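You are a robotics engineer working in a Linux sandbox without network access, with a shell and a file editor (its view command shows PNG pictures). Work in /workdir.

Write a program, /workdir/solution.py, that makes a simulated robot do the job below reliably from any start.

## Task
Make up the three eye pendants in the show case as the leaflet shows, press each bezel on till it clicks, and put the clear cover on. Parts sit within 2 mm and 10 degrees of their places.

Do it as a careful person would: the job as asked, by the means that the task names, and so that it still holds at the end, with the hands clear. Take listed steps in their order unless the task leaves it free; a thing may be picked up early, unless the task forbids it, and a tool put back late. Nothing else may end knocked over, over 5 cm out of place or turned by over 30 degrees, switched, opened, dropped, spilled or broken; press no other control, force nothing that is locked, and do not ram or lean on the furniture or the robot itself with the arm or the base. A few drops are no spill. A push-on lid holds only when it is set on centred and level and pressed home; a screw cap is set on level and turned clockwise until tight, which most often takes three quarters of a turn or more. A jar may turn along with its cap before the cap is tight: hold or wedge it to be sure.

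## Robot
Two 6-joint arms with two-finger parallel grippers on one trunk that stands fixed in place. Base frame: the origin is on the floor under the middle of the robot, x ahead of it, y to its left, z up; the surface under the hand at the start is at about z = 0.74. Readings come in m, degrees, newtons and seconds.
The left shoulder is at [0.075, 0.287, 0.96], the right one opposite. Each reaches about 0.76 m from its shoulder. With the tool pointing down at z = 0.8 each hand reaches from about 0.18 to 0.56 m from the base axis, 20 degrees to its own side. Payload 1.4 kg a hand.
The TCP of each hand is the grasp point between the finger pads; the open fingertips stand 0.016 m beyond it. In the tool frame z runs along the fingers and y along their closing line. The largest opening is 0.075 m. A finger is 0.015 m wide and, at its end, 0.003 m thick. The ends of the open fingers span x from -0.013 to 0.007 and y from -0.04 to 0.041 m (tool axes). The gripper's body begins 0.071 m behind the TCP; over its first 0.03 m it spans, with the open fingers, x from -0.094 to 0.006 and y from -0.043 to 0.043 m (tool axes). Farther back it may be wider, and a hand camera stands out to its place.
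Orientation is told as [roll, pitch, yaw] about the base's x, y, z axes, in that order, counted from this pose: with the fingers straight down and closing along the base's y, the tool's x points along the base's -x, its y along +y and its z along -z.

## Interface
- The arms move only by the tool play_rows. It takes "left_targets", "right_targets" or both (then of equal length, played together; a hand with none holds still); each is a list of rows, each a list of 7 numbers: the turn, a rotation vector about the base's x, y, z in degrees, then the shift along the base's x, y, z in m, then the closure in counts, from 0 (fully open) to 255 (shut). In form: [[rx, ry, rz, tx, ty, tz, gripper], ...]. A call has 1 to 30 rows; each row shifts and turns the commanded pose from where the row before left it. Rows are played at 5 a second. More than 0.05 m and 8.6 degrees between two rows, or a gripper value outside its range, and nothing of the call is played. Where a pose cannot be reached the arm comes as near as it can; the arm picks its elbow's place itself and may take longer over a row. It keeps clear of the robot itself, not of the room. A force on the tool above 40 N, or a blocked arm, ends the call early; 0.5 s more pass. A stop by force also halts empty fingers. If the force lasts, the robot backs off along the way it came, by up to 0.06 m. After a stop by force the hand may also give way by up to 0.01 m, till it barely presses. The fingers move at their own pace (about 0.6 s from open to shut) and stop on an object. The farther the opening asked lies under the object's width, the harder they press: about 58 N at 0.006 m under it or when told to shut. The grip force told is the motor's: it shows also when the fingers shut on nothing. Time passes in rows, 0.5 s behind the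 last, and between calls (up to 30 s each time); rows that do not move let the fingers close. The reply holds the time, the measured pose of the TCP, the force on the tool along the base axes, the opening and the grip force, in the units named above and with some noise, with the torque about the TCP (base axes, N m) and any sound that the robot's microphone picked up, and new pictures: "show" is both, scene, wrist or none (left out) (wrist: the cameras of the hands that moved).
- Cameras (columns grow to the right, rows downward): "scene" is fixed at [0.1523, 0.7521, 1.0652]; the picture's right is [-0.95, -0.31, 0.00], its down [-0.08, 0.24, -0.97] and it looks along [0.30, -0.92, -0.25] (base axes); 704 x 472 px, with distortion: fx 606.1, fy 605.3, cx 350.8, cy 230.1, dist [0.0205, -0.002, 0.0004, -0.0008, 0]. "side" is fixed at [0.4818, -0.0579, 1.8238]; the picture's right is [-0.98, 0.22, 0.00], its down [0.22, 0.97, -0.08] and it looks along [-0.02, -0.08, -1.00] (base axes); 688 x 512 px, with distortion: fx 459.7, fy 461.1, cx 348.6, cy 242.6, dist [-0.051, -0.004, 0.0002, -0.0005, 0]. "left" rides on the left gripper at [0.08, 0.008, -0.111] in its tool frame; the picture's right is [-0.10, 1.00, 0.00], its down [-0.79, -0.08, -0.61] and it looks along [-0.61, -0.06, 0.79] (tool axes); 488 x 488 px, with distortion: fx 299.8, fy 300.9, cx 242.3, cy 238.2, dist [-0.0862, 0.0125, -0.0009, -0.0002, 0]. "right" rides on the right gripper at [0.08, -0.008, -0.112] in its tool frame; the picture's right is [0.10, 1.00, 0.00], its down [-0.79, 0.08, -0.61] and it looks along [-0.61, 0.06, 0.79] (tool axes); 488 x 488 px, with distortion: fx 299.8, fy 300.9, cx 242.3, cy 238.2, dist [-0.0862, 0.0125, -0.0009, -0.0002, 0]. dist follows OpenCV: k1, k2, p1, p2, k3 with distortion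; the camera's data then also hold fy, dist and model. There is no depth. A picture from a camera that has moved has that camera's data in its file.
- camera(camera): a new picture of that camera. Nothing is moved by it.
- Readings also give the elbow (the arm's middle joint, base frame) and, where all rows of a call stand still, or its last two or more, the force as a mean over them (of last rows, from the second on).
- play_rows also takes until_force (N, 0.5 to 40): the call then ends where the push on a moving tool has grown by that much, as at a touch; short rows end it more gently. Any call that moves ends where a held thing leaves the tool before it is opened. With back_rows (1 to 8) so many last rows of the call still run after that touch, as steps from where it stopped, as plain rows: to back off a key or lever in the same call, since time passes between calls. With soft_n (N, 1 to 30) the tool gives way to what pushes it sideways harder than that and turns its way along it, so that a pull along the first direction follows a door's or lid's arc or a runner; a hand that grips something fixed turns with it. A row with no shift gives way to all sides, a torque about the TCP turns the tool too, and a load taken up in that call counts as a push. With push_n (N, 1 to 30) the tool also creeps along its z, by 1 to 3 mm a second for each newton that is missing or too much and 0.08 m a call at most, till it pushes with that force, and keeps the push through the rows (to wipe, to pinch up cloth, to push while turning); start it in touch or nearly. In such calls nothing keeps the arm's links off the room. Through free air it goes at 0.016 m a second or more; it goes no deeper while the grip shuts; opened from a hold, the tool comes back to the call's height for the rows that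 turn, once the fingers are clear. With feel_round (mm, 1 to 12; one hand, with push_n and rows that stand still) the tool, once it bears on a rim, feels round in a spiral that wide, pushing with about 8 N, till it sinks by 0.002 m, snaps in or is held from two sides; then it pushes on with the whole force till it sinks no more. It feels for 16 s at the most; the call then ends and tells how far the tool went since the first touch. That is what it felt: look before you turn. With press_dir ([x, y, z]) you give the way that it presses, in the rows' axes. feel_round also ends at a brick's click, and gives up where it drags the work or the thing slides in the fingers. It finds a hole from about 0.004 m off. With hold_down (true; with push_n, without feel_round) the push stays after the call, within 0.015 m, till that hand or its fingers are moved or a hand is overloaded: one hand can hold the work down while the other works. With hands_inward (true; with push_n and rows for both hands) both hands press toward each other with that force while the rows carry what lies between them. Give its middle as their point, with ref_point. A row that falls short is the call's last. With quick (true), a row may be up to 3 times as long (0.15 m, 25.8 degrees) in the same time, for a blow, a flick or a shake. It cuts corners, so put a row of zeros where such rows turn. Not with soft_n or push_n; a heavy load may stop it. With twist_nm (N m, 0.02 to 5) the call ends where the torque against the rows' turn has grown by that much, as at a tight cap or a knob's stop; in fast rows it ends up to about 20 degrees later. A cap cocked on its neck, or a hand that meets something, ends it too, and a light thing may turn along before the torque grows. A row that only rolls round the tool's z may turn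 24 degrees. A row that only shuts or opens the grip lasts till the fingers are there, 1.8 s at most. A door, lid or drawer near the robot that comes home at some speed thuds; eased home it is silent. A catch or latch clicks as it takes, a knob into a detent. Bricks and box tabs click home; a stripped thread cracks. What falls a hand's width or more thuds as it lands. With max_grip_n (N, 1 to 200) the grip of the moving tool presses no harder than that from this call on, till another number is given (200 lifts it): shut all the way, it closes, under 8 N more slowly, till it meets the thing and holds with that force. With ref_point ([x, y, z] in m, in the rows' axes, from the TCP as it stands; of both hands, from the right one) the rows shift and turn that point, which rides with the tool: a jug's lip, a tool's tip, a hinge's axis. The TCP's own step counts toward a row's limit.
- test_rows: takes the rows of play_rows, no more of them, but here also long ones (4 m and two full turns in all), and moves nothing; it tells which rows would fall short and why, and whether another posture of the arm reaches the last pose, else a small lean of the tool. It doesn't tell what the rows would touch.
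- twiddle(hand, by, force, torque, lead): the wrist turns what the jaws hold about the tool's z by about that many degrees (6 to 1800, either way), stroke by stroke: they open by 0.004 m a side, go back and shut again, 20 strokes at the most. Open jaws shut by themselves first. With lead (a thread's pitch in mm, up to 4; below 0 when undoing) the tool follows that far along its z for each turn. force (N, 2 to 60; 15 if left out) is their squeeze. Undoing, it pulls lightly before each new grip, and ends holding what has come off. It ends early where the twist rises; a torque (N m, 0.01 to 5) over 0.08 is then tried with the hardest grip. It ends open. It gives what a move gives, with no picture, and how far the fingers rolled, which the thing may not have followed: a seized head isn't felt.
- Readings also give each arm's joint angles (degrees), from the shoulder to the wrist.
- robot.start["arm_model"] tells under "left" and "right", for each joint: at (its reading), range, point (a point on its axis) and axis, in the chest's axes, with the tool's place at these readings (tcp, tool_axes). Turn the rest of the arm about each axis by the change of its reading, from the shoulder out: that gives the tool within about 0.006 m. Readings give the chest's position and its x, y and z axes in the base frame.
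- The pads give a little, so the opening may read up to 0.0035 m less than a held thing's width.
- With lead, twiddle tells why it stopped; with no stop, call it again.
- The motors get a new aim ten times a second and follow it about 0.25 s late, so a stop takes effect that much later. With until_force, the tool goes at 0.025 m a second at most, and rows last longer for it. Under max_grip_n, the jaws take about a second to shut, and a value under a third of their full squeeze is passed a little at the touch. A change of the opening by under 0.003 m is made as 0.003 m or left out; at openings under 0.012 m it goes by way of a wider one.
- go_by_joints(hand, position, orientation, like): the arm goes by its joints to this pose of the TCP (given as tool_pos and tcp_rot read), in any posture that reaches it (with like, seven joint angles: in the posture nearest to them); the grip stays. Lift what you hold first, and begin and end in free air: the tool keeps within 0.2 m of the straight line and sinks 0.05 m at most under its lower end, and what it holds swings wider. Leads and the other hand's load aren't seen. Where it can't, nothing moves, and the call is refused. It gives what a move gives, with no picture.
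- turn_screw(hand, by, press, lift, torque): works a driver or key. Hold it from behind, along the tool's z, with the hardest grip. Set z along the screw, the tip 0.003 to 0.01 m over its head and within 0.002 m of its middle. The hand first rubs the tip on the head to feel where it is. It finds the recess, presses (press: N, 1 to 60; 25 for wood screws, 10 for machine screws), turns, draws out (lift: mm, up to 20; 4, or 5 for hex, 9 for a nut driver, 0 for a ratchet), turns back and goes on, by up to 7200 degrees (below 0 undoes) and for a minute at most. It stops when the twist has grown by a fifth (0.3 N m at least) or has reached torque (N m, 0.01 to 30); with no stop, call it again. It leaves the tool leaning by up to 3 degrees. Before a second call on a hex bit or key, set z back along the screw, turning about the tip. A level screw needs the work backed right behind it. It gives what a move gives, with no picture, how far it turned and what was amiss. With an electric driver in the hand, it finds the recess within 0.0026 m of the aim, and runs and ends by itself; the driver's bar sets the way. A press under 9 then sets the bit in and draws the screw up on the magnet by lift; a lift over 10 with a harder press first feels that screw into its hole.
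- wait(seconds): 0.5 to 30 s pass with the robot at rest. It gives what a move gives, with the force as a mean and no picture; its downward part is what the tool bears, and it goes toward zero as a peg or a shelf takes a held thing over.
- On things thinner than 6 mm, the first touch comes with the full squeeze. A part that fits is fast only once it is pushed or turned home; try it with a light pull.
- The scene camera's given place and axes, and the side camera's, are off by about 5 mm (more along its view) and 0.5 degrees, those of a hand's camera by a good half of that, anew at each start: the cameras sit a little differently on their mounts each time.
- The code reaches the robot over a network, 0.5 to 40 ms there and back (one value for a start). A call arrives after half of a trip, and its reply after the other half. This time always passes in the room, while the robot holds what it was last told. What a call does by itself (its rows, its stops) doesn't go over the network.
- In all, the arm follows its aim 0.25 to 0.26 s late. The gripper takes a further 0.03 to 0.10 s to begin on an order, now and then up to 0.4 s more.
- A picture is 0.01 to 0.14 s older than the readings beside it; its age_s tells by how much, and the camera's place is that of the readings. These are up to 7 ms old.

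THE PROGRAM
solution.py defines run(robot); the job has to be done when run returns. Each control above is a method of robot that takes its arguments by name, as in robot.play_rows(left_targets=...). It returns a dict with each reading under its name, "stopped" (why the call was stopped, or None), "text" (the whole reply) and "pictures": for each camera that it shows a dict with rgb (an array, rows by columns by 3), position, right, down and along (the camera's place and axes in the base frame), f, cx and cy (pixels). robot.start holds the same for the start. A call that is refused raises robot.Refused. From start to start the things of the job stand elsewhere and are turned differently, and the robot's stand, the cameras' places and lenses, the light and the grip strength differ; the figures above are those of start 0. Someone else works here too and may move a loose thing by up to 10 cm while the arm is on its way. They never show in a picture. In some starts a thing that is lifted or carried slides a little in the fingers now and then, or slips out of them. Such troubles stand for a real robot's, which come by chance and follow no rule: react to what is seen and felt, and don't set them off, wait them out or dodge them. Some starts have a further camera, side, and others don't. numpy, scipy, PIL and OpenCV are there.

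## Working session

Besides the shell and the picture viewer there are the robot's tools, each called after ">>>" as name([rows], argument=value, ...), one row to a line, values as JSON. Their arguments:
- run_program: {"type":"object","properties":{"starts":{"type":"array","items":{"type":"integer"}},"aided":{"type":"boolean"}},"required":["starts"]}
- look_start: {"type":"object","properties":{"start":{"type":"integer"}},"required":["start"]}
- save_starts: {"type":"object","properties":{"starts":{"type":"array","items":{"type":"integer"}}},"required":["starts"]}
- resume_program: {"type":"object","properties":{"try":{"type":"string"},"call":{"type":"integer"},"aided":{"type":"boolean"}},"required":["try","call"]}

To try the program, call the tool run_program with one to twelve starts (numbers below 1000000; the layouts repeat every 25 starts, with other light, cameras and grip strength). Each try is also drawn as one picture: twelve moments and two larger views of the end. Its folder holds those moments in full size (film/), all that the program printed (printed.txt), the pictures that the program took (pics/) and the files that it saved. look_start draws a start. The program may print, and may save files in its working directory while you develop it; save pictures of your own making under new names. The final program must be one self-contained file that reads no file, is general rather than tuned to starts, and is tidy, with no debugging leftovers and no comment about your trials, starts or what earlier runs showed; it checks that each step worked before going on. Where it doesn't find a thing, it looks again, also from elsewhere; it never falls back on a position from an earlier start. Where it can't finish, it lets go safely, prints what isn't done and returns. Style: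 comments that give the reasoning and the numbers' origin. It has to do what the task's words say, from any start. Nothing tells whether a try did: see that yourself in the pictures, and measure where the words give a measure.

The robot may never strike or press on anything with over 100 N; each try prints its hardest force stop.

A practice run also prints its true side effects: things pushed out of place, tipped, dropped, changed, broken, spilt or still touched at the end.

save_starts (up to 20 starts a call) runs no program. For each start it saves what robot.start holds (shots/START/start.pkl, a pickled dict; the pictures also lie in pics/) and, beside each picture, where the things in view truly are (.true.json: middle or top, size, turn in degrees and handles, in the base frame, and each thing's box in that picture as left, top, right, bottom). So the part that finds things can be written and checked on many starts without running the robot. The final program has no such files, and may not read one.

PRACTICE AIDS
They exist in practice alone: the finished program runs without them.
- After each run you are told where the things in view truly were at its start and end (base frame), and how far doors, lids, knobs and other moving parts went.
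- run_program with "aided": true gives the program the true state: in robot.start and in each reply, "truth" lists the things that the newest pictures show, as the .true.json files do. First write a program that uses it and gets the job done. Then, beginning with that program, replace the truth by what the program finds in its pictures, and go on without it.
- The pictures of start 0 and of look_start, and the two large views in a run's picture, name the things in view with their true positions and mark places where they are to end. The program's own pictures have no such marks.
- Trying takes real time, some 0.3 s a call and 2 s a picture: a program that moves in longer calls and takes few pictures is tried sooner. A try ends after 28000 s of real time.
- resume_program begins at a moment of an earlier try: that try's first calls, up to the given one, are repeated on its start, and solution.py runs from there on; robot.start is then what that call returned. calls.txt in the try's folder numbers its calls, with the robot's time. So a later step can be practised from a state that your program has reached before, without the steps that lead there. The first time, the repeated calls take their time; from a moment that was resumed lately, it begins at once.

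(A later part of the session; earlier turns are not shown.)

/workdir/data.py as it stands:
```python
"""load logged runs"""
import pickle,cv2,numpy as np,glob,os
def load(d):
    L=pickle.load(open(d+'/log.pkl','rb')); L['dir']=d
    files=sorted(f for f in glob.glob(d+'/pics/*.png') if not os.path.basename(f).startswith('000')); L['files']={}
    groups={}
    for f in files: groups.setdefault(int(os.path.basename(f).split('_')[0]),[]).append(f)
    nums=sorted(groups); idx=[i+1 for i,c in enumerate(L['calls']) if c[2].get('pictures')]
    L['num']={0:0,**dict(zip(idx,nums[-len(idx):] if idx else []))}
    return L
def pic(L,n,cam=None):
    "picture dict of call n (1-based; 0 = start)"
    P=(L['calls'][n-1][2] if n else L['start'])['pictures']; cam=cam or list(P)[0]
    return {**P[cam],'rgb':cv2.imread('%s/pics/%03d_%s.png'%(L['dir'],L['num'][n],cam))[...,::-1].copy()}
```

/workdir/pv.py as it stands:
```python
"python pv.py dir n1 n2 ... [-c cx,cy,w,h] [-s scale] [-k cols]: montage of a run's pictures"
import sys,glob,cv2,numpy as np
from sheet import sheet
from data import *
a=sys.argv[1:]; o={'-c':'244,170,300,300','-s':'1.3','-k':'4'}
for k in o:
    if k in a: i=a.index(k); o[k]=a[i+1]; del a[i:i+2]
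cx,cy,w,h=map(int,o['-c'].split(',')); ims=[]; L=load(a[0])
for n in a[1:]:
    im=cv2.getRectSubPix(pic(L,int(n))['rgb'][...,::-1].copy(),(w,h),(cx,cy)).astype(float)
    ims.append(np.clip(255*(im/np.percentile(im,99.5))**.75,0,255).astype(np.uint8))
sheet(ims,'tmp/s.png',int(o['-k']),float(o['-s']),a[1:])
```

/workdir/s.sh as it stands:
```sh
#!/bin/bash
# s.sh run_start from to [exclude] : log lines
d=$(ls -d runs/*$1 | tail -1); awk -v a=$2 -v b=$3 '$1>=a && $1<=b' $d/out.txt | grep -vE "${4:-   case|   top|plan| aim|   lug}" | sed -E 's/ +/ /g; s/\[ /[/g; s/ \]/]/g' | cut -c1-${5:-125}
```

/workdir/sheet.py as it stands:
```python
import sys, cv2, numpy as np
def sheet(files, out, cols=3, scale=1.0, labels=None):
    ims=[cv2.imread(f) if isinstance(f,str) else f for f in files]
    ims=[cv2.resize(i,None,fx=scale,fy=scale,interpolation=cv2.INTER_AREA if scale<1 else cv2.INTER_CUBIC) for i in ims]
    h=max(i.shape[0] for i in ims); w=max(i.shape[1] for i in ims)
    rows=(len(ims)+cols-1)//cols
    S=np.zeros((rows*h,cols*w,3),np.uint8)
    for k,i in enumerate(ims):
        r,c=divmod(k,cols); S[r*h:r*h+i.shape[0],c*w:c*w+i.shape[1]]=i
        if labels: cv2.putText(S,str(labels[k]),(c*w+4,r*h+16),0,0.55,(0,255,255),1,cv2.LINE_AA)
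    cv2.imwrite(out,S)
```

```bash
cd /workdir && sed -n 340,680p src/g_job.py
```

```text
        if norm((reached - goal)[:3, 3]) > MM:
            raise Trouble(f"the {part.name}'s place is out of reach with this grip")
        return goal

    def hover(self, goal_for, height, part=None):
        """Go to this height over a goal in the case, and give the goal as a picture from there has it.

        goal_for gives the tool's pose for a pose of the case; part is the part in hand, if any.
        """
        arm, rig = self.arm, self.rig
        for _ in range(3):
            goal = goal_for(rig.case)
            self.carry_to(part, lifted(goal, height))
            view = self.look()
            if part:
                self.see_held(view, part)
            rig.loosen_case(MM, 0.3 * DEG)
            fit = follow_case(view)
            if not fit:
                self.case_known = False
                raise Trouble("the case is not where it was")
            before, goal = goal, goal_for(view.pose @ fit.seen)
            if norm((goal - before)[:3, 3]) < 0.015:
                return goal
        raise Trouble("the case does not stay in one place")

    def see_held(self, view, part):
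        """Allow for a held part that has slid a little, and mask it in the view."""
        tool, edges = self.rig.tool(self.arm), part.plain_edges
        pose = tool @ self.held
        # One picture cannot tell a slide straight down from one along the fingers; half way suits both.
        way = (tool[:3, 2] - Z) / 2 @ pose[:3, :3]
        slid, _ = search(view, edges, [pose], np.outer(np.arange(0, 8.1, 0.5) * MM, way))
        fit = Fit(view, edges, slid, spread(DEG, 1e-3, 2 * MM, 2 * MM), (3, 2, 1.5))
        slide, beside = norm((slid - pose)[:3, 3]), norm((across_sight(view, slid, fit.pose, part.waist) - slid)[:3, 3])
        dbg("   still", fit.share, slide * 1e3, beside * 1e3, self.arm.opening * 1e3, part=part.name, pose=slid, stage="still")  #DBG
        if slide > 6 * MM or beside > 2.5 * MM or fit.share < 0.25:
            raise Trouble(f"the {part.name} has slid in the jaws")
        if slide > 1.7 * MM:
            self.held = inv(tool) @ slid
        shape = part.shape(9 * MM if part.kind == "back" else 0)
        view.hand |= view.covered([carry(inv(self.rig.mount(self.arm)) @ self.held, shape)], 2)

    def put_in(self, part, yaw, lean):
        """Set the held part down right over its place, and let it drop the last few millimetres."""
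        arm, cover = self.arm, part.kind == "cover"
        self.trying = arm, carry(self.rig.case, part.home[:3, 3]), yaw, lean
        goal = self.hover(lambda case: self.seat_pose(part, yaw, lean, case), 0.04 if cover else 0.035, part)
        points = carry(self.held, np.outer([-1, 1], X) * COVER_HALF[0] * cover)
        # The cover's rim has to get past the pad's top; the other parts come to rest.
        beyond, highest = (5 * MM, -2 * MM) if cover else (2 * MM, 3.5 * MM)
        for retry in range(4):
            if retry:
                arm.rise(0.016)
            gap = self.aim(goal, 0.7 * LEEWAY[part.kind], points, (14 if part.kind == "bezel" else 9) * MM)
            arm.sink(gap + beyond)
            if self.miss(goal, points)[:, 2].mean() > (-3 if cover else 1.5) * MM:
                arm.sink(4 * MM)
            off = self.miss(goal, points)
            dbg("   landed", off.ravel()[:6 if cover else 3] * 1e3, arm.force)  #DBG
            if cover and off[:, 2].mean() < -MM:
                self.ease_down(lifted(goal, HOME["cover"] - LANDING["cover"]), points)
                off = self.miss(goal, points)
            centred = norm(off[:, :2], axis=1).max() < LEEWAY[part.kind] * (1 + 0.2 * retry)
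            if off[:, 2].mean() < highest and (centred or cover):
                self.let_go(part)
                return
        raise Trouble(f"the {part.name} does not come down in its place")

    def ease_down(self, goal, points):
        """The last bit of the cover's way. The shoulder alone would swing it against the pad."""
        q = self.rig.joints(self.arm, goal)
        for retry in range(4):
            self.arm.follow([self.arm.raised(q, 4 * MM), self.arm.raised(q, 2 * MM), q], learn=0)
            off = self.miss(goal, points)
            dbg("   eased", off.ravel() * 1e3)  #DBG
            if norm(off[:, :2], axis=1).max() < (1.1 + 0.2 * retry) * MM:
                return
            q = self.arm.shifted(q, -0.5 * off.mean(0) * [1, 1, 0])

    def rest_on(self, part, point, opening, own=0):
        """Rest the fingertips on this point (in the case's frame) of a part in the case."""
        arm, yaw, lean = self.planner.touch(part, carry(self.rig.case, point), opening, self.arm, own)
        self.use(arm)
        self.trying = arm, carry(self.rig.case, point), yaw, lean
        arm.grip(opening)
        goal = self.hover(lambda case: grip_pose(yaw, lean, carry(case, point) + 2 * MM * level(yaw)), 0.035)
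        arm.sink(self.aim(goal, 1.3 * MM, gap=12 * MM) + 4 * MM)
        dbg("   rests", self.miss(goal, TIP) * 1e3, arm.force, arm.name, yaw / DEG, lean / DEG)  #DBG

    def nudge(self, part, off):
        """A part that has caught on its seat's rim is slid toward the middle till it drops in."""
        way = -off / norm(off)
        # On an eye the fingertips bear on the dome's far side, where they cannot slip off ahead.
        beside = (off - way * (7 * MM if part.kind == "eye" else 0)) @ self.rig.case[:3, :3]
        self.rest_on(part, carry(part.home, part.height * Z) + beside, 31 * MM if part.kind == "bezel" else 0)
        start = self.rig.tool(self.arm)
        for force in (1, 2, 3, 4):
            self.arm.push(force * way - 3 * Z, rows=2)
            dbg("   drag", force, self.miss(start, TIP) @ way * 1e3)  #DBG
            if self.miss(start, TIP) @ way > norm(off) + 3 * MM:
                break
        self.arm.push(0 * Z)
        self.arm.rise(0.03)

    def take_back(self, part, off):
        """Lift a part that lies badly out of the case, and put it on the table to be gripped anew."""
        part.pose = frame(origin=off) @ self.rig.case @ part.home
        # The jaws close across the offset, where the part is level.
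        own = (self.planner.grip_costs(part, heading(part.pose[:3, 0]))
               + (level(YAWS + np.pi / 2) @ off / MM)[:, None] ** 2)
        # Beside a back the fingertips come to rest on the brass ring, and so do not grip it. Beside a
        # bezel they stop half way up its wall.
        height, opening = {"back": (RING_TOP, 46 * MM), "bezel": (RING_TOP + 8 * MM, part.opening),
                           "cover": (HOME["cover"] + COVER_TOP, part.opening)}[part.kind]
        self.rest_on(part, (*(inv(self.rig.case) @ part.pose)[:2, 3], height), opening, own)
        self.arm.grip(0, 25)
        dbg("   took", self.arm.opening * 1e3)  #DBG
        # A back may be caught by its collar, which is 4 mm narrower.
        short = WIDTH[part.kind] - self.arm.opening
        if not -2.5 * MM < short < (5.5 if part.kind == "back" else 1.1) * MM:
            # Without its bezel a pendant is narrower: then the bezel has to be looked for.
            self.mark(part, part.kind != "bezel" or short < 0)
            raise Trouble(f"the jaws do not get hold of the {part.name} in the case")
        self.in_hand, self.held = part, inv(self.rig.tool(self.arm)) @ part.pose
        self.mark(part, False)
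        self.arm.rise(0.04)
        self.set_aside(part)

    def set_aside(self, part):
        """Put the held part down on the nearest free spot."""
        tool, part.perched = self.rig.tool(self.arm), True
        yaw = heading(tool[:3, 1]) - np.pi / 2
        lean = np.arctan2(tool[:3, 2] @ level(yaw), -tool[2, 2])
        self.put_down(part, *self.planner.refuge(self.arm, part, lean, heading((tool @ self.held)[:3, 0]) - yaw))

    def draw_nearer(self, part):
        arm, goal, pull = self.planner.stretch(part)
        self.use(arm)
        arm.grip(0, 25)
        before = part.pose
        arm.travel(self.rig.joints(arm, lifted(goal, 0.035)))
        self.track(part, 0.02)
        goal = frame(origin=(part.pose - before)[:3, 3]) @ goal
        arm.land(self.aim(goal, 3 * MM, gap=16 * MM))
        dbg("   hooked", self.miss(goal, TIP) * 1e3, arm.force)  #DBG
        part.pose = frame(origin=0.8 * pull) @ part.pose
        arm.drag(pull, -1 * Z)

    def draw_case(self):
        """Draw the case nearer by its middle ring, if a seat is too far for a sure press. False if none is."""
        before, middle = self.rig.case, self.parts[1]
        way = max((min(((SHOULDER * [1, arm.side, 1] - seat) * [1, 1, 0] for arm in self.arms), key=norm)
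                   for seat in carry(before, SEATS)), key=norm)
        # Up to 0.61 m from its shoulder a hand has to lean by 35 degrees at the most.
        pull, way = min(norm(way) - 0.61, self.slack), way / norm(way)
        if pull < 0.012:
            return False
        # The fingertips stand inside the ring, if possible clear of its gap as for the back itself.
        self.rest_on(middle, SEATS[1] + 6 * MM * way @ before[:3, :3], 24 * MM,
                     np.minimum(self.planner.grip_costs(middle, heading(before[:3, 0])), 10))
        self.slack -= pull
        self.rig.put_case(frame(origin=pull * way) @ before)
        # 3 N keep the fingertips from riding up over the ring, and then the case slides at some 6 N.
        # Play and friction take up the first 10 mm.
        self.arm.drag((pull + 10 * MM) * way, 6 * way - 3 * Z)
        self.arm.grip(WIDEST)
        self.see_case()
        self.slack += min(pull - apart(self.rig.case, before), pull / 2)
        dbg("   drew", pull * 1e3, (self.rig.case - before)[:2, 3] * 1e3, twist_of(inv(before) @ self.rig.case)[2] / DEG)  #DBG
        return True

    # -------- the steps; each gives True once its aim is reached, and else is called again

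    def step_toward(self, part, seat):
        """One move of a part that has just been looked at. True if it was let go over its seat."""
        move = self.planner.move(part, seat)
        dbg(heights=np.uint8(self.planner.heights * 1e3), at=part.pose)  #DBG
        if move is None:
            self.draw_nearer(part)
            return False
        arm, yaw, lean, end_yaw, spot = move
        dbg("  move", part.name, arm.name, yaw / DEG, lean / DEG, end_yaw / DEG, spot, "perched" * bool(part.perched))  #DBG
        self.use(arm)
        self.pick(part, yaw, lean)
        if spot is None:
            self.put_in(part, end_yaw, lean)
        else:
            self.put_down(part, end_yaw, lean, spot)
        return spot is None

    def lay_flat(self, part):
        """An eye that lies on something may hide or pin another part, so it is set aside first."""
        self.locate(part)
        if part.perched:
            self.step_toward(part, None)
            return False
        return True

    def fit_in(self, part):
        if not part.seated:
            if not self.case_known:
                self.see_case()
            if not self.parts[1].seated and self.draw_case():
                return False
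            try:
                self.locate(part)
            except Lost:
                if not part.misfit or part.kind == "eye":
                    raise
                # It was let go over its seat and shows nowhere else, so the jaws feel for it there.
                self.take_back(part, np.zeros(3))
                return False
            if part.misfit and part.kind in ("eye", "bezel") and not over_case(self.rig, part.pose):
                # The fault may lie with the part beneath, or have dislodged it.
                part.misfit = not self.fit_in(self.parts[self.parts.index(part) - len(SEATS)])
                return False
            if not self.step_toward(part, self.rig.case @ frame(origin=(*part.home[:2, 3], LANDING[part.kind]))):
                return False
            self.mark(part, True)
        return self.press(part) if part.kind == "bezel" else self.settle(part)

    def mark(self, part, seated):
        part.seated, part.misfit, part.presses = seated, not seated, 0
        self.rig.contents = [carry(other.home, other.shape(2 * MM)) for other in self.parts if other.seated]

    def settle(self, part):
        """See that a part which was let go over its seat lies right. False if it has to be put in anew."""
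        for retry in range(5):
            self.trying = None
            self.arm.grip(WIDEST)
            looks = [self.see_case(carry(part.home, part.height * Z), swing=swing * DEG, lean=10 * DEG)
                     for swing in np.array([-50, 50]) + (0, 20, -20)[retry % 3]]
            badness, off = off_home(part, looks)
            dbg("  check", part.name, badness, None if off is None else off * 1e3, stage="check", part=part.name)  #DBG
            if badness < 1 + 0.1 * retry:
                return True
            if retry == 0 and (off is None or norm(off) < 1.5 * MM):
                continue        # a doubtful case gets a look from other sides first
            if off is None or retry == 4:
                break
            if part.kind == "cover" or part.kind != "eye" and (retry >= 2 or norm(off) < 1.5 * MM):
                self.take_back(part, off)
                return False
            self.nudge(part, off)
        self.mark(part, False)
        part.pose = self.rig.case @ part.home
        return False

    def clicked(self):
        return sum(arm.snaps for arm in self.arms) > self.snaps

    def press(self, part):
        """Press on a bezel on both sides of the eye, harder and harder, till it clicks. False if it doesn't.

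        One that is caught on the back's collar would tip off, so it is looked at before each press.
        """
        if self.clicked() or not self.settle(part):
            return self.clicked()
        if part.presses == 2:
            self.take_back(part, np.zeros(3))
            return False
        # 31 mm puts the fingertips on the bezel's flat top, clear of the dome.
        self.rest_on(part, carry(part.home, part.height * Z), 31 * MM)
        part.presses += 1
        if part.presses == 2:
            self.planner.failures.append(self.trying)
        self.trying = None
        for force in range(4, 29, 3):
            # A share away from the shoulder takes load off the wrist, whose motors are the softest.
            self.arm.push(force * ((0.3, 0.2)[part.presses - 1] * level(self.arm.q[0]) - Z), rows=2)
            if self.clicked():
                break
        dbg("   press", force, self.arm.force)  #DBG
        self.arm.push(0 * Z)
        self.arm.rise(0.03)
        return self.clicked()

    def recover(self):
        """After a trouble: put down what is still held, and get the hand clear."""
        arm, part = self.arm, self.in_hand
        if self.trying:
            self.planner.failures.append(self.trying)
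        arm.push(0 * Z)
        if part and arm.opening > part.radius:
            self.set_aside(part)
        elif part:
            self.let_go(part)
            part.pose[2, 3], part.perched = TABLE, False
        else:
            if arm.closure == 255 and arm.opening > 5 * MM:
                arm.grip(arm.opening + 8 * MM)
            arm.rise(0.03)

    def persist(self, step, *part):
        """Repeat a step till it is done, clearing up after each trouble."""
        patience, trouble = 16, None
        while patience > 0:
            try:
                if trouble:
                    self.recover()
                trouble = self.trying = None
                dbg(step.__name__, *[p.name for p in part])  #DBG
                if step(*part):
                    return
            except (Trouble, self.robot.Refused, ValueError) as latest:     # a fit may fail on a blank picture
                dbg("TROUBLE", str(latest)[:200])  #DBG
                trouble = latest
            patience -= 6 if isinstance(trouble, Lost) else 1
        raise Trouble(trouble or f"the {part[0].name} does not go into its place")

    def withdraw(self):
        """Leave the hands empty and clear of the work."""
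        for step in (self.recover, self.recover, self.put_down_here, self.arm.park):
            try:
                if step == self.arm.park or self.in_hand:
                    step()
            except (Trouble, self.robot.Refused) as trouble:
                print(f"While clearing away, {trouble}.")

    def put_down_here(self):
        self.arm.land(self.arm.tip_height() - TABLE - self.in_hand.grip_height)
        self.let_go(self.in_hand)


def run(robot):
    job = Job(robot)
    undone = list(job.parts)
    try:
        job.persist(job.survey)
        for part in job.parts:
            if part.kind == "eye":
                job.persist(job.lay_flat, part)
        while undone:
            job.persist(job.fit_in, undone[0])
            undone.pop(0)
        print("The three pendants are made up and the cover is on.")
    except Trouble as trouble:
        print(f"Stopped, because {trouble}. Not in place: {', '.join(part.name for part in undone)}.")
    job.withdraw()
```

```bash
cd /workdir && python pv.py runs/037_start157 392 395 402 412 432 435 && ./s.sh 037_start157 440 480; grep -i -n "hardest\|force" runs/037_start157/printed.txt | head
```

```text
440 examine silver bezel 0.75 1 [305.55 -209.94 739.64] 0.0
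440 move silver bezel right 290.0 20.0 20.0 None 
443 track 0.81 1 [-1.25 -1.66 0.09]
447 track 0.81 1 [0.1 -0.63 -0.1]
447 straddle [-0.29 -1.08 0.] 0.89 0.53 [-1.6 -0.3 9.1]
448 gripped 39.4 25.4
450 in hand 0.81 1 [-0.07 0.06 0. 0.28 -0.02 0.16] 39.4
452 still 0.91 0.49 0.12 39.4
454 landed [-0.21 1.11 -0.75] [0.4 0. 1.1]
461 off 1.28 0 [-0.17 0.95 0.32] [-0.03 0.77 0.05 1.19] [0.76 -0.42 0.36 0.65]
461 check silver bezel 0.51 [-0.17 0.95 0.]
466 rests [0.22 1.17 0.07] [0.1 -0.3 3.6] right 20.0 20.0
472 press 19 [-4.1 -2.4 21.]
474 fit_in black bezel
477 examine black bezel 0.92 1 [401.15 -116.11 738.36] -0.0
477 move black bezel right 30.0 15.0 20.0 None 
480 track 0.93 1 [-0.06 -1.5 3.14]
```

View /workdir/tmp/s.png

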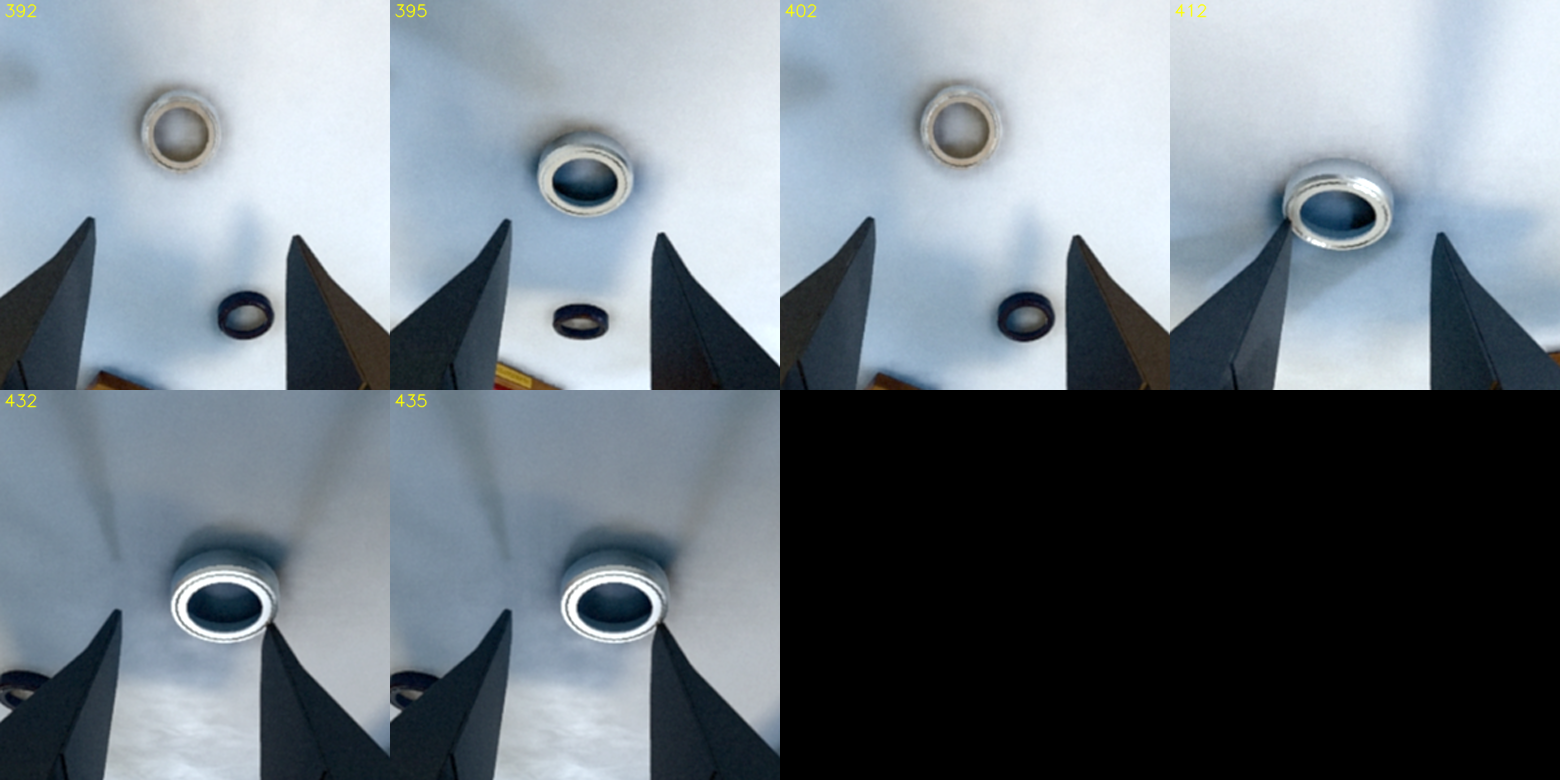

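```bash
cd /workdir && cat src/f_plan.py; grep -n "opening" src/e_parts.py; sed -n 1,110p src/e_parts.py
```

```text
# ---------------------------------------------------------------- planning a move

YAWS, LEANS = np.arange(0, 360, 10) * DEG, np.arange(5, 56, 5) * DEG
# Places where a part may be put down between two moves: both arms reach the middle ones.
SPOTS = np.array([(x, y, TABLE) for x in np.arange(0.30, 0.57, 0.0375) for y in np.arange(-0.44, 0.45, 0.04)])


def grip_pose(yaw, lean, point):
    """Tool pose with the fingertips level with this point, and the pads' middles just above it."""
    axes = hand_axes(yaw, lean)
    ahead = 4.3 * MM * np.maximum(np.cos(2 * np.asarray(lean)), 0)[..., None] * level(yaw)
    return frame(axes, point - ahead - axes @ TIP)


def postures(rig, arm, poses):
    """Joint readings for a stack of tool poses, and which of them the arm can take."""
    exact = solve_joints(arm.side, poses)
    q = exact - rig.error(arm, arm.q)
    camera, wrist = [poses[..., 0, :3] @ point + poses[..., 0, 3] for point in ([0.09, 0, -0.111], -LINKS[5])]
    least, greatest = span(poses)
    # The limits for the camera, the wrist and the elbow are where test_rows finds the trunk too near.
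    return q, (in_range(q) & (exact[..., 2] > LOWEST[2]) & (least > arm.lane[0]) & (greatest < arm.lane[1])
               & (camera > 0.198) & (wrist > 0.205) & (q[..., 2] < 156 * DEG))


def wall_foot(view):
    """How clearly the view shows the foot of a wall on the right, and its y.

    It is a dark line with the bluer table on the robot's side.
    """
    step, size, middle = 2 * MM, 200, -0.57
    pixels = view.from_above(frame(origin=(0.45, middle, TABLE)), (size, size), step)
    colour, shown = np.log(np.maximum(view.sample(pixels), 0.01)), view.shows(pixels)
    light, blueness, shown = colour.mean(-1), colour[..., 2] - colour[..., 0], shown[:, :-12] & shown[:, 12:]
    line = np.minimum(light[:, :-12], light[:, 12:]) - light[:, 6:-6] + blueness[:, 12:] - blueness[:, :-12]
    line = np.ma.median(np.ma.masked_where(~shown, line), 0).filled(0) * (shown.sum(0) > 30)
    return line.max(), middle + (line.argmax() + 6 - size // 2) * step


def view_posture(rig, arm, point, swing=0, lean=0, clearance=0.08):
    """A posture that shows the point clear of the fingers, from close by and about this swing and lean."""
    swings, leans, distances = [grid.ravel() for grid in np.meshgrid(
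        np.arange(-60, 61, 10) * DEG, np.arange(-15, 51, 5) * DEG, np.arange(0.16, 0.5, 0.02))]
    axes = hand_axes(heading(point - SHOULDER * [1, arm.side, 1]) + swings, leans)
    # 16 degrees off the tool's z is half way between the fingertips and the picture's edge.
    in_tool = rig.mount(arm)[:3, 3] + np.outer(distances, turn(Y, -16 * DEG) @ Z)
    poses = frame(axes, point - np.einsum("nij,nj->ni", axes, in_tool))
    q, able = postures(rig, arm, poses)
    able &= poses[:, 2, 3] > TABLE + TIP[2] + clearance
    cost = (((swings - swing) / (20 * DEG)) ** 2 + ((leans - lean) / (10 * DEG)) ** 2 + 40 * distances
            + (np.maximum(0, 46 - q[:, 2] / DEG) / 6) ** 2)
    if not able.any():
        raise Trouble(f"the {arm.name} camera cannot get a look there")
    return np.clip(rig.joints(arm, poses[np.argmin(np.where(able, cost, np.inf))]), LOWEST, HIGHEST)


class Planner:
    """Chooses grips by what the arms reach and what stands on the table."""
    STEP, SHAPE, PLANE = 3 * MM, (280, 520), frame(origin=(0.5, 0, TABLE + 3 * MM))

    def __init__(self, rig, arms, parts):
        self.rig, self.arms, self.parts = rig, arms, parts
        self.bare = np.zeros(self.SHAPE, bool)      # where bare table has been seen
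        self.failures = []                          # (arm, point, yaw, lean) of grips that went wrong
        self.heights = self.clutter = None

    def cells(self, points):
        at = np.round((points[..., :2] - self.PLANE[:2, 3]) / self.STEP).astype(int) + np.array(self.SHAPE) // 2
        return np.clip(at, 0, np.array(self.SHAPE) - 1)

    def patch(self, points):
        """The cells under the hull of these points."""
        hull = cv2.convexHull(np.int32(self.cells(points)[:, ::-1]))
        return cv2.fillConvexPoly(np.zeros(self.SHAPE, np.uint8), hull, 1) > 0

    def see(self, view, round_part=None):
        """Add the bare table that a view shows. Round the given part it overrules earlier views."""
        pixels = view.from_above(self.PLANE, self.SHAPE, self.STEP)
        if round_part:
            self.bare &= ~(self.patch(round_part.pose[:3, 3] + 0.06 * level(ROUND)) & view.shows(pixels))
        self.bare |= view.share(pixels, view.has["table"]) > 0.6

    def draw(self, handled):
        """Map the heights of everything but the handled part and what lies beneath it in its seat."""
        self.clutter = cv2.morphologyEx(np.uint8(~self.bare), cv2.MORPH_OPEN, np.ones((2, 2))) > 0
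        margin, case = 3 * MM, self.rig.case
        things = [carry(case, box_corners(BASE_HALF + margin, 0, BASE_TOP - MM)),
                  carry(case, box_corners(PAD_HALF + margin, 0, PAD_TOP))]
        for part in self.parts:
            pose = case @ part.home if part.seated else part.pose
            if pose is None or part.seated and (part.home[0, 3] == handled.home[0, 3] or handled.kind == "cover"):
                continue
            if part is handled:
                self.clutter &= ~self.patch(carry(pose, part.shape(6 * MM)))
                if part.kind == "back":
                    self.clutter &= ~self.patch(carry(pose, LUG + 9 * MM * level(ROUND)))
                if part.kind == "cover":
                    self.clutter &= ~self.patch(carry(pose, box_corners(COVER_HALF, 0, 0)))
                continue
            things.append(carry(pose, part.shape(margin)))
            if part.kind == "cover":
                things.append(carry(pose, box_corners(COVER_HALF + 2 * margin, 0, COVER_TOP)))
        # What is not known is at least as high as the drying board.
        self.heights = self.clutter * 8 * MM
        for points in things:
            self.heights = np.maximum(self.heights, self.patch(points) * (points[:, 2].max() - TABLE))

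    def costs(self, arm, points, opening):
        """For each point, yaw and lean, the cost of setting the fingertips there; infinite if it can't be."""
        yaws, leans = np.meshgrid(YAWS, LEANS, indexing="ij")
        points = np.reshape(points, (-1, 1, 1, 3))
        poses = grip_pose(yaws, leans, points)
        q, able = postures(self.rig, arm, poses)
        elbow, pitch, tilt, roll = np.moveaxis(q[..., 2:], -1, 0) / DEG
        # A stretched elbow and a leaning hand are less exact; the limits leave room to correct.
        cost = ((np.maximum(0, 65 - elbow) / 20) ** 2 + (np.maximum(0, 48 - elbow) / 5) ** 2
                + (leans / (30 * DEG)) ** 2 + (roll / 80) ** 2 + (tilt / 30) ** 2)
        able &= (np.abs(roll) < 100) & (pitch < 76)
        outline = hand_outline(opening)
        hand = np.einsum("nij,pj->npi", poses[able][:, :3, :3], outline) + poses[able][:, None, :3, 3]
        rows, columns = np.moveaxis(self.cells(hand), -1, 0)
        above = hand[..., 2] - TABLE - 0.04 * norm(outline - TIP * [1, 0, 1], axis=1) * (outline[:, 2] < 0.01)
        depth = np.maximum(self.heights[rows, columns] - above - 0.1 * MM, 0) / MM
        fingers = outline[:, 0] < 0.01
        # A fingertip that lands on something does no harm and is noticed; the camera must touch nothing.
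        # Unknown things may be as high as the clay horns, 40 mm.
        cost[able] += (np.minimum(3 * depth.max(1), 9) + 4 * (depth > 0).sum(1) ** 0.5
                       + np.where(depth[:, ~fingers].any(1), np.inf, 0)
                       + 3 * (self.clutter[rows, columns] & (above < 0.045))[:, ~fingers].any(1))
        for other, point, yaw, lean in self.failures:
            if other is arm:
                near = norm(points[..., :2] - point[:2], axis=-1) < 0.025
                cost += 6 * near * np.exp(-(wrap(yaws - yaw) / (30 * DEG)) ** 2 - ((leans - lean) / (20 * DEG)) ** 2)
        return np.where(able, cost, np.inf)

    def touch(self, part, point, opening, busy, own=0):
        """The best (arm, yaw, lean) to touch a part in the case. Changing from the busy arm costs a little."""
        self.draw(part)
        # Fingertips that lean by over 40 degrees slip off what they press on.
        own = own + (np.maximum(0, LEANS / DEG - 30) / 3) ** 2
        costs = np.array([self.costs(arm, point, opening)[0] + own + 0.7 * (arm is not busy) for arm in self.arms])
        arm, yaw, lean = np.unravel_index(costs.argmin(), costs.shape)
        if not np.isfinite(costs.min()):
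            raise Trouble(f"no arm reaches the {part.name} in the case")
        return self.arms[arm], YAWS[yaw], LEANS[lean]

    def grip_costs(self, part, facing):
        """What the part itself adds, for each yaw and lean, while its x has this heading."""
        cost = np.zeros((len(YAWS), len(LEANS)))
        if part.kind == "back":         # a finger must not meet the lug
            cost[np.abs(np.sin(YAWS - facing)) < np.sin(42 * DEG)] = np.inf
        if part.name == "silver back":  # seen at a flat angle it mirrors the table, and its outline is lost
            cost[:, LEANS > 42 * DEG] = np.inf
        if part.kind == "eye":          # a finger that leans much gets less of the low rim
            cost += np.maximum(0, LEANS / DEG - 30) / 5
        return cost

    def room(self, part):
        """For each spot and heading of the part, whether the table is free there."""
        footprint = (square(0.1, 0.01) * (*(COVER_HALF + 0.012) / 0.1, 0) if part.kind == "cover"
                     else np.vstack([level(ROUND) * radius for radius in (0.008, 0.018, 0.028, 0.038)]))
        rows, columns = np.moveaxis(self.cells(SPOTS[:, None, None] + footprint @ turn(Z, YAWS).mT), -1, 0)
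        return ~self.heights[rows, columns].any(-1) & (SPOTS[:, 1:2] > self.arms[1].lane[0] + 0.1)

    def move(self, part, seat):
        """The next move that takes the part toward this seat, or just to a free spot if seat is None.

        It gives (arm, yaw at the pick, lean, yaw at the end, spot or None for the seat), or None if no
        hand can take the part. The hand keeps its lean, so that the part stays level, and turns about
        the upright. Where one move doesn't do, the first leaves the part where a second will.
        """
        self.draw(part)
        count, opening, facing = len(YAWS), part.opening, heading(part.pose[:3, 0])
        ahead = (np.arange(count)[:, None] + np.arange(count)) % count      # [turn, yaw] -> yaw after it
        own = self.grip_costs(part, facing)
        if part.perched:        # close along the line that it is tilted about
            own += (30 * (level(YAWS + np.pi / 2) @ part.pose[:3, 2]) ** 2 * 4)[:, None]
        height = max(part.grip_point[2] + 2 * MM, TABLE) if part.perched else TABLE + part.grip_height
        picks = [self.costs(arm, (*part.grip_point[:2], height), opening)[0] + own for arm in self.arms]
        turns, total = np.zeros(count), np.full(1, np.inf)
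        if seat is not None:
            period = {"back": 2 * np.pi, "cover": np.pi}.get(part.kind, 10 * DEG)
            turns[np.abs(wrap(YAWS - heading(seat[:3, 0]) + facing, period)) > 5.01 * DEG] = np.inf
            ends = [self.costs(arm, carry(seat, part.grip_height * Z), opening - 4 * MM)[0] for arm in self.arms]
            if part.kind == "cover":        # a camera that skims the cover's top cannot tell its heading
                ends = [end + np.maximum(0, LEANS / DEG - 30) / 2 for end in ends]
            total = np.array([pick + end[ahead] + turns[:, None, None] for pick, end in zip(picks, ends)])
            if part.perched or part.vague:
                total[:] = np.inf
        best = total.min()
        if best > 7:
            room = np.roll(self.room(part), -round(facing / YAWS[1]), 1)      # [spot, turn]
            spots, room = SPOTS[room.any(1)], room[room.any(1)]
            stops = [self.costs(arm, spots + part.grip_height * Z, opening) for arm in self.arms]
            later = np.zeros(room.shape)
            if seat is not None:
                for first in range(count):
                    rest = np.nonzero(np.isfinite(np.roll(turns, -first)))[0]
                    end = [end[ahead[rest]].min(0) + self.grip_costs(part, facing + YAWS[first]) for end in ends]
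                    later[:, first] = np.min([(stop + e).min((1, 2)) for stop, e in zip(stops, end)], 0)
            # Where no second move would do, a third may; it has most choice from the table's middle.
            later = np.minimum(later, 40 + 30 * norm(spots[:, :2] - (0.4, 0), axis=1)[:, None])
            later += np.where(room, 3 + 3 * norm(spots - part.pose[:3, 3], axis=1)[:, None], np.inf)
            staged = np.array([np.float32(pick) + np.float32(stop)[:, ahead] + np.float32(later)[..., None, None]
                               for pick, stop in zip(picks, stops)])
            if staged.size and staged.min() < best:
                arm, spot, change, yaw, lean = np.unravel_index(staged.argmin(), staged.shape)
                dbg("   plan", best, "staged", staged.min(), "pick", picks[arm][yaw, lean], "later", later[spot, change])  #DBG
                return self.arms[arm], YAWS[yaw], LEANS[lean], YAWS[ahead[change, yaw]], spots[spot]
        if not np.isfinite(best):
            return None
        arm, change, yaw, lean = np.unravel_index(total.argmin(), total.shape)
        dbg("   plan", best, "pick", picks[arm][yaw, lean])  #DBG
        return self.arms[arm], YAWS[yaw], LEANS[lean], YAWS[ahead[change, yaw]], None

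    def refuge(self, arm, part, lean, facing):
        """The best (yaw, lean, spot) to put down a part held at this lean. facing is its heading for a yaw of 0."""
        self.draw(part)
        room = np.roll(self.room(part), -round(facing / YAWS[1]), 1)
        costs = (self.costs(arm, SPOTS + part.grip_height * Z, part.opening) + ((LEANS - lean) / (2 * DEG)) ** 2
                 + np.where(room, 10 * norm(SPOTS - self.rig.tool(arm)[:3, 3], axis=1)[:, None], np.inf)[..., None])
        if not np.isfinite(costs.min()):
            raise Trouble(f"there is no free spot for the {part.name}")
        spot, yaw, lean = np.unravel_index(costs.argmin(), costs.shape)
        return YAWS[yaw], LEANS[lean], SPOTS[spot]

    def stretch(self, part):
        """For a part beyond every grip: (arm, tool pose, pull) to draw it nearer with the shut fingers.

        Rolled on its side the hand can lean much farther before its camera meets the table.
        """
        self.draw(part)
        arm = min(self.arms, key=lambda arm: norm(part.pose[:3, 3] - SHOULDER * [1, arm.side, 1]))
        out = heading(part.pose[:3, 3] - SHOULDER * [1, arm.side, 1])
        pulls = -0.075 * level(out + np.array([0, 20, -20, 40, -40]) * DEG)
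        track = part.shape(4 * MM) + part.pose[:3, 3]
        pull = min(pulls, key=lambda pull: (self.heights[self.patch(np.vstack([track, track + pull]))] > 0).sum() // 20)
        swings, leans, rolls = [grid.ravel() * DEG for grid in np.meshgrid(
            np.arange(-20, 21, 10), np.arange(20, 66, 2.5), np.arange(-90, 91, 15))]
        axes = hand_axes(out + swings, leans) @ turn(Z, rolls)
        top = part.pose[:3, 3] + (COVER_TOP if part.kind == "cover" else 6 * MM) * Z
        # On a bezel or an eye the tips hook in a little beyond the middle; on the cover they stay short of the knob.
        poses = frame(axes, top + level(out) * (-0.02 if part.kind == "cover" else 3 * MM) - axes @ (TIP[2] * Z))
        outline = np.vstack([hand_outline(0), box_corners((0.05, 0.043), -0.101, -0.071) - 0.044 * X])
        outline = outline[outline[:, 2] < -0.015]
        clearance = np.inf
        for share in (0, 0.5, 1):
            hand = np.einsum("nij,pj->npi", axes, outline) + poses[:, None, :3, 3] + share * pull
            rows, columns = np.moveaxis(self.cells(hand), -1, 0)
            clearance = np.minimum(clearance, (hand[..., 2] - TABLE - self.heights[rows, columns]).min(1))
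        q, able = postures(self.rig, arm, poses)
        merit = np.minimum(clearance, 0.02) / MM + np.minimum(q[:, 2] / DEG, 45) - np.abs(rolls) / DEG / 30
        merit[~able | (clearance < 3 * MM)] = -np.inf
        if not np.isfinite(merit.max()):
            raise Trouble(f"the {part.name} is out of reach")
        dbg("   stretch", *(np.array([swings, leans, rolls])[:, merit.argmax()] / DEG), clearance[merit.argmax()] * 1e3, q[merit.argmax()] / DEG)  #DBG
        return arm, poses[merit.argmax()], pull
45:        self.opening = 2 * self.radius + (26 if kind == "cover" else 14) * MM
# ---------------------------------------------------------------- the parts

# Profiles as circles (radius, height), measured in close pictures. The cover's is that of its knob.
DOME = [(19.1 * np.sin(a), 18.75 * np.cos(a) - 7.65) for a in np.linspace(53.1, 0, 10) * DEG]
BODY = {"back": np.array([(19.4, 0), (19.7, 4.7), (17.5, 7.6), (17, 9)]) * MM,
        "eye": np.array([(14.75, 0.5), *DOME]) * MM,
        "bezel": np.array([(20.2, 0), (20.4, 7.9), (19.3, 9.4)]) * MM,
        "cover": np.array([(7.7, 42), (7.7, 50.5), (6.8, 51.5)]) * MM}
PUPIL = np.array([(5.4, 10.9)]) * MM
HOLE = np.array([(14.4, 9.1), (18.7, 0)]) * MM
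COLLAR = np.array([(17.8, 8.5)]) * MM
# A back's lug is a ring of round wire.
LUG = np.array([0, 24, 0]) * MM
LUG_WIRE = np.array([(3.1 + 1.3 * np.cos(a), 1.8 + 1.3 * np.sin(a)) for a in np.linspace(-90, 90, 7) * DEG]) * MM
COVER_HALF, COVER_TOP = np.array([91, 37]) * MM, 34 * MM
# Height of each kind's underside when it is in its place in the case.
HOME = {"back": PAD_TOP, "eye": 32.8 * MM, "bezel": 31.5 * MM, "cover": 18 * MM}
PROUD = 0.8 * MM        # a bezel stands this much higher till it is pressed on
# What the shut jaws read on each kind.
WIDTH = {"back": 37.7 * MM, "eye": 28.9 * MM, "bezel": 39.7 * MM, "cover": 15.6 * MM}
# Weights of red, green and blue for something that rises from a thing of this kind to the table.
OFF_DARK, OFF_GOLD, OFF_SILVER, OFF_CLEAR = np.array(
    [(0.33, 0.33, 0.33), (-0.4, 0, 0.5), (-1.6, 0, 1.1), (4, -3, 0)])
# The same from a back or bezel to the red pad.
ONTO_RED = {"gold": (0.3, -1, 0), "silver": (0.3, -1, 0), "black": (1, 0, 0)}
ROUND = np.linspace(0, 2 * np.pi, 48, endpoint=False)


class Part:
    """A back, an eye, a bezel or the cover.

    Its frame is in the middle of its underside; a back's lug is at +y, the cover is long along x.
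    """

    def __init__(self, kind, colour, seat=(0, 0)):
        self.kind, self.colour = kind, colour
        self.name = "cover" if kind == "cover" else f"{colour} {kind}"
        self.radius, self.height = BODY[kind].max(0)
        self.waist = self.height - 4 * MM       # the height at which its outline is centred in a picture
        self.off = {"gold": OFF_GOLD, "silver": OFF_SILVER}.get(colour, OFF_DARK)
        self.home = frame(origin=(*seat[:2], HOME[kind]))       # in the case's frame
        # The fingertips rest on the table beside a part, but on top of the cover.
        self.grip_height = COVER_TOP if kind == "cover" else 0
        # The open jaws come down on an arc, so a tall knob needs more room than a flat part.
        self.opening = 2 * self.radius + (26 if kind == "cover" else 14) * MM
        self.pose = None            # in the base frame, while it is loose and its place is known
        self.leads = []             # (score, pose) of other places where something like it has shown
        self.deeper = 2 * MM        # how far under its reckoned underside the fingertips go when it is perched
        self.perched = False        # it lies on or against something, not flat on the table
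        self.vague = False          # it was seen at too flat an angle to tell how it is turned
        self.seated = False
        self.misfit = False         # it has come out again since the part beneath was looked at
        self.presses = 0            # how often it was pressed in vain since it was put in

    @property
    def grip_point(self):
        return carry(self.pose, self.grip_height * Z)

    def shape(self, margin=0):
        """Points whose hull holds the part; for the cover, its knob."""
        return np.vstack([level(ROUND[::2]) * (radius + margin) + height * Z
                          for radius, height in BODY[self.kind][[0, 1, -2, -1]]])

    def round_edges(self, eye):
        """Edges for Fit. A silver wall mirrors the table, so there only the top's outline counts."""
        silver = self.colour == "silver"
        lines = [(BODY[self.kind][int(silver):], ROUND, 1, self.off)]
        if self.kind == "bezel":
            lines.append((HOLE[:1] if silver else HOLE, ROUND[::2], -1, -self.off))
        if self.kind == "back" and silver:      # lest the collar's near edge be taken for the outline
            lines.append((COLLAR, heading(eye) + np.linspace(-50, 50, 16) * DEG, 1, np.zeros(3)))
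        if self.kind == "eye":
            lines.append((PUPIL, ROUND[::2], 1, OFF_DARK))
        parts = [(*outline(circles, at, eye, side), np.tile(colour, (len(at), 1)))
                 for circles, at, side, colour in lines]
        return [np.vstack(column) for column in zip(*parts)]

    def plain_edges(self, eye):
        """Edges for any background. Against the case a silver wall's foot shows, too."""
        points, lines, _ = self.round_edges(eye)
        if self.colour == "silver":
            foot = outline(BODY[self.kind], heading(eye) + np.linspace(-70, 70, 20) * DEG, eye, 1)
            points, lines = np.vstack([points, foot[0]]), np.vstack([lines, foot[1]])
        return points, lines, 0 * points

    def lug_edges(self, eye, colour=None):
        """A point that the back itself hides gets no weight."""
        points, lines = outline(LUG_WIRE, np.linspace(-15, 195, 16) * DEG, eye - LUG, 1)
        points = points + LUG
        rays = (eye - points) / (eye - points)[:, 2:]
        shown = np.all([norm((points + rays * (height - points[:, 2:]))[:, :2], axis=1) > radius + 1.5 * MM
                        for radius, height in BODY["back"][1:]], axis=0)
        return points, lines, np.outer(shown + 1e-6, colour or self.off)

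    def top_edges(self, eye):
        """The edges that show while it lies in the case: an eye's pupil, the cover's knob, a bezel's face."""
        if self.kind == "eye":
            return *outline(PUPIL, ROUND, eye, 1), np.tile(OFF_DARK, (len(ROUND), 1))
        if self.kind == "cover":
            return self.round_edges(eye)
        # A bezel's wall mirrors the ring, so its near edge is of no use; nor is the rim of a black one's hole.
        points, lines = outline(BODY["bezel"][1:] + (0, PROUD), heading(eye) + np.linspace(80, 280, 36) * DEG, eye, 1)
        rays = (points - eye) / (points - eye)[:, 2:]
        behind = carry(self.home, points + rays * (PAD_TOP - HOME["bezel"] - points[:, 2:]))
        on_pad = (np.abs(behind[:, :2]) < PAD_HALF).all(1, keepdims=True)
        parts = [(points, lines, np.where(on_pad, ONTO_RED[self.colour], self.off))]
        if self.colour != "black":
            parts.append((*outline(HOLE[:1] + (0, PROUD), ROUND, eye, 1), np.tile((0.6, 0, 0), (len(ROUND), 1))))
        return [np.vstack(column) for column in zip(*parts)]
```

```bash
cd /workdir && cat t87.py | head -60; cat res.py
```

```text
"pick outcomes by lean and part"
import glob,pickle,sys,collections
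R=collections.defaultdict(lambda:[0,0]); W=collections.defaultdict(list)
for d in sorted(sum([glob.glob('runs/'+r+'*') for r in sys.argv[1].split(',')],[])):
    N=pickle.load(open(d+'/log.pkl','rb'))['notes']; cur=None
    for n,a,k in N:
        if not a: continue
        if a[0]=='  move': cur=((a[1] if 'silver' in a[1] else a[1].split()[-1])+'*'*bool(a[7]),min(max(30,round(a[4])),50)); R[cur][0]+=1
        elif a[0]=='   stretch': cur=('stretch',0); R[cur][0]+=1
        elif a[0]=='TROUBLE' and cur: R[cur][1]+=1; W[cur].append(d[5:8]+d[14:]); cur=None
        elif a[0] in('fit_in','lay_flat','   still'): cur=None
for p in sorted({k[0] for k in R}): print(p.ljust(14),'  '.join('%d: %d/%d'%(k[1],R[k][1],R[k][0]) for k in sorted(R) if k[0]==p))
print({k:sorted(set(v)) for k,v in W.items() if k[1]>=40 or k[0]=='stretch'})
"res.py run: troubles and special events per start"
import glob,sys,re
for d in sorted(glob.glob('runs/'+sys.argv[1]+'_*')):
    t=open(d+'/out.txt').read(); L=t.splitlines()
    tr=[re.sub(r'the (left|right) arm was stopped: stopped in row \d+ \(\w+ hand\): ','',l).replace('TROUBLE ','').replace('the ','').split(';')[0][:52] for l in L if 'TROUBLE' in l or 'CRASH' in l]
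    print(d[14:],'mv',t.count('  move'),'drag',t.count('drag 1'),'took',t.count('took'),[re.sub(' +',' ',l) for l in L if 'drew' in l] or '','|'.join(tr[:int((sys.argv[2:] or [6])[0])]),len(tr) if len(tr)>6 else '')
```

```bash
cd /workdir && cat > t90.py <<'E'
"pick outcomes by sideways travel of the landing"
import glob,pickle,sys,collections,numpy as np
H={'back':9,'eye':7,'bezel':9.4,'cover':17.5}
R=[]
for d in sorted(sum([glob.glob('runs/'+r+'*') for r in sys.argv[1].split(',')],[])):
    N=pickle.load(open(d+'/log.pkl','rb'))['notes']; cur=None; at=None
    for n,a,k in N:
        if 'at' in k: at=k['at']
        if not a: continue
        if a[0]=='  move':
            cur=None
            if a[7]: continue
            side=1 if a[2]=='left' else -1
            v=at[:2,3]-[.06,.3*side]; r=np.hypot(*v)-.02; b=np.arctan2(v[1],v[0]); kind=a[1].split()[-1]
            s=(.22-.034*(kind=='cover'))/r*H[kind]*abs(np.sin(np.radians(a[3])-b))
            cur=dict(d=d[5:8]+d[14:],n=n,kind=kind,s=s,r=r,tr=0,st=0,tracks=0); R.append(cur)
        elif cur is None: continue
        elif a[0]=='   straddle': cur['st']+=1
        elif a[0]=='   track': cur['tracks']+=1
        elif a[0]=='TROUBLE': cur['tr']=a[1][:40]; cur=None
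        elif a[0] in('   gripped','fit_in','lay_flat'): cur=None
for kind in H:
    for lo,hi in ((0,2),(2,3),(3,4),(4,5),(5,6),(6,7),(7,20)):
        x=[c for c in R if c['kind']==kind and lo<=c['s']<hi]
        if x: print(kind,lo,hi,len(x),'retry',sum(c['tracks']>2 for c in x),'trouble',sum(bool(c['tr']) for c in x),[(c['d'],c['n']) for c in x if c['tr']][:4] if lo>=4 else '')
E
python t90.py 028,029,032,036,037
```

```text
back 0 2 104 retry 18 trouble 6 
back 2 3 42 retry 7 trouble 0 
back 3 4 29 retry 1 trouble 1 
back 4 5 50 retry 5 trouble 6 [('028123', 180), ('028123', 192), ('028123', 214), ('036148', 111)]
back 5 6 14 retry 2 trouble 4 [('028124', 67), ('029139', 138), ('032139', 163), ('036149', 67)]
back 6 7 12 retry 0 trouble 1 [('036147', 134)]
back 7 20 5 retry 1 trouble 1 [('028120', 107)]
eye 0 2 178 retry 56 trouble 5 
eye 2 3 1 retry 1 trouble 0 
eye 3 4 2 retry 2 trouble 0 
bezel 0 2 163 retry 16 trouble 5 
bezel 2 3 3 retry 0 trouble 1 
bezel 3 4 7 retry 2 trouble 2 
bezel 5 6 1 retry 0 trouble 0 []
bezel 7 20 3 retry 2 trouble 2 [('037157', 402), ('037157', 417)]
cover 0 2 54 retry 14 trouble 1 
cover 2 3 15 retry 4 trouble 0 
cover 3 4 4 retry 0 trouble 0 
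cover 4 5 6 retry 3 trouble 0 []
cover 5 6 2 retry 0 trouble 0 []
```

```bash
cd /workdir && cat >> t90.py <<'E'
for c in R:
    if c['tr']: print(c['d'],c['n'],c['kind'],round(c['s'],1),round(c['r'],2),c['tracks'],c['tr'])
E
python t90.py 028,029,032,036,037 | tail -36; sed -n 1,200p src/c_view.py | grep -n "def \|class "
```

```text
cover 5 6 2 retry 0 trouble 0 []
028109 147 back 3.2 0.45 1 the black back is not where it was
028109 301 bezel 0.3 0.35 2 the silver bezel is not where it was
028109 314 bezel 0.6 0.33 2 the silver bezel is not where it was
028120 107 back 9.4 0.21 5 a finger has landed on something beside 
028123 180 back 4.9 0.4 2 the silver back is not where it was
028123 192 back 4.9 0.4 4 a finger has landed on something beside 
028123 214 back 4.9 0.4 2 the silver back is not where it was
028123 449 bezel 0.4 0.6 1 the gold bezel is not where it was
028124 67 back 5.5 0.36 1 the gold back is not where it was
029126 325 bezel 0.2 0.4 2 the silver bezel is not where it was
029127 114 back 1.4 0.4 5 a finger has landed on something beside 
029128 365 cover 1.1 0.66 2 the cover is not where it was
029139 138 back 5.4 0.37 5 a finger has landed on something beside 
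029139 184 back 0.8 0.37 5 a finger has landed on something beside 
029139 528 bezel 3.4 0.28 3 the black bezel is not where it was
032139 163 back 5.3 0.37 5 a finger has landed on something beside 
032139 209 back 0.8 0.37 5 a finger has landed on something beside 
032143 147 eye 0.1 0.58 1 the green eye is not where it was
032144 166 eye 0.1 0.59 2 the green eye is not where it was
032144 205 eye 0.4 0.45 1 the green eye is not where it was
032164 364 eye 0.1 0.32 1 the orange eye is not where it was
032164 480 bezel 3.4 0.28 2 the black bezel is not where it was
036116 396 eye 0.2 0.44 1 the orange eye is not where it was
036134 297 bezel 0.3 0.35 2 the silver bezel is not where it was
036138 67 back 1.3 0.57 1 the gold back is not where it was
036147 134 back 6.7 0.29 1 the silver back is not where it was
036148 111 back 4.9 0.4 3 the silver back is not where it was
036148 126 back 4.9 0.4 2 the silver back is not where it was
036148 139 back 4.9 0.4 2 the silver back is not where it was
036149 67 back 5.5 0.36 1 the gold back is not where it was
037155 168 back 1.9 0.51 1 the silver back is not where it was
037157 392 bezel 2.9 0.24 1 the right arm was stopped: stopped in ro
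037157 402 bezel 7.4 0.24 3 the silver bezel is not where it was
037157 417 bezel 8.1 0.24 5 a finger has landed on something beside 
037173 84 back 0.4 0.54 1 the gold back is not where it was
3:class Rig:
19:    def __init__(self, robot, arms):
30:    def own(self, arm):
33:    def error(self, arm, q):
43:    def tool(self, arm, q=None):
47:    def joints(self, arm, pose):
52:    def mount(self, arm):
55:    def camera(self, arm, q):
59:    def case(self):
64:    def put_case(self, pose):
70:    def loosen_case(self, shift, twist):
73:    def slope(self, miss):
82:    def surprise(self, miss, noise):
87:    def learn(self, miss, noise):
96:    def touch(self, arm, height):
102:    def play(self, arm, q, pose):
114:class View:
117:    def __init__(self, rig, arm, picture):
152:    def pose(self):
155:    def pixels(self, points):
164:    def sample(self, pixels, image=None):
168:    def share(self, pixels, mask):
172:    def shows(self, pixels, hidden=None):
178:    def covered(self, shapes, margin):
185:    def hand_mask(self):
192:    def from_above(self, plane, shape, step):
199:    def find_edges(self, pixels, normals, colours, reach):
```

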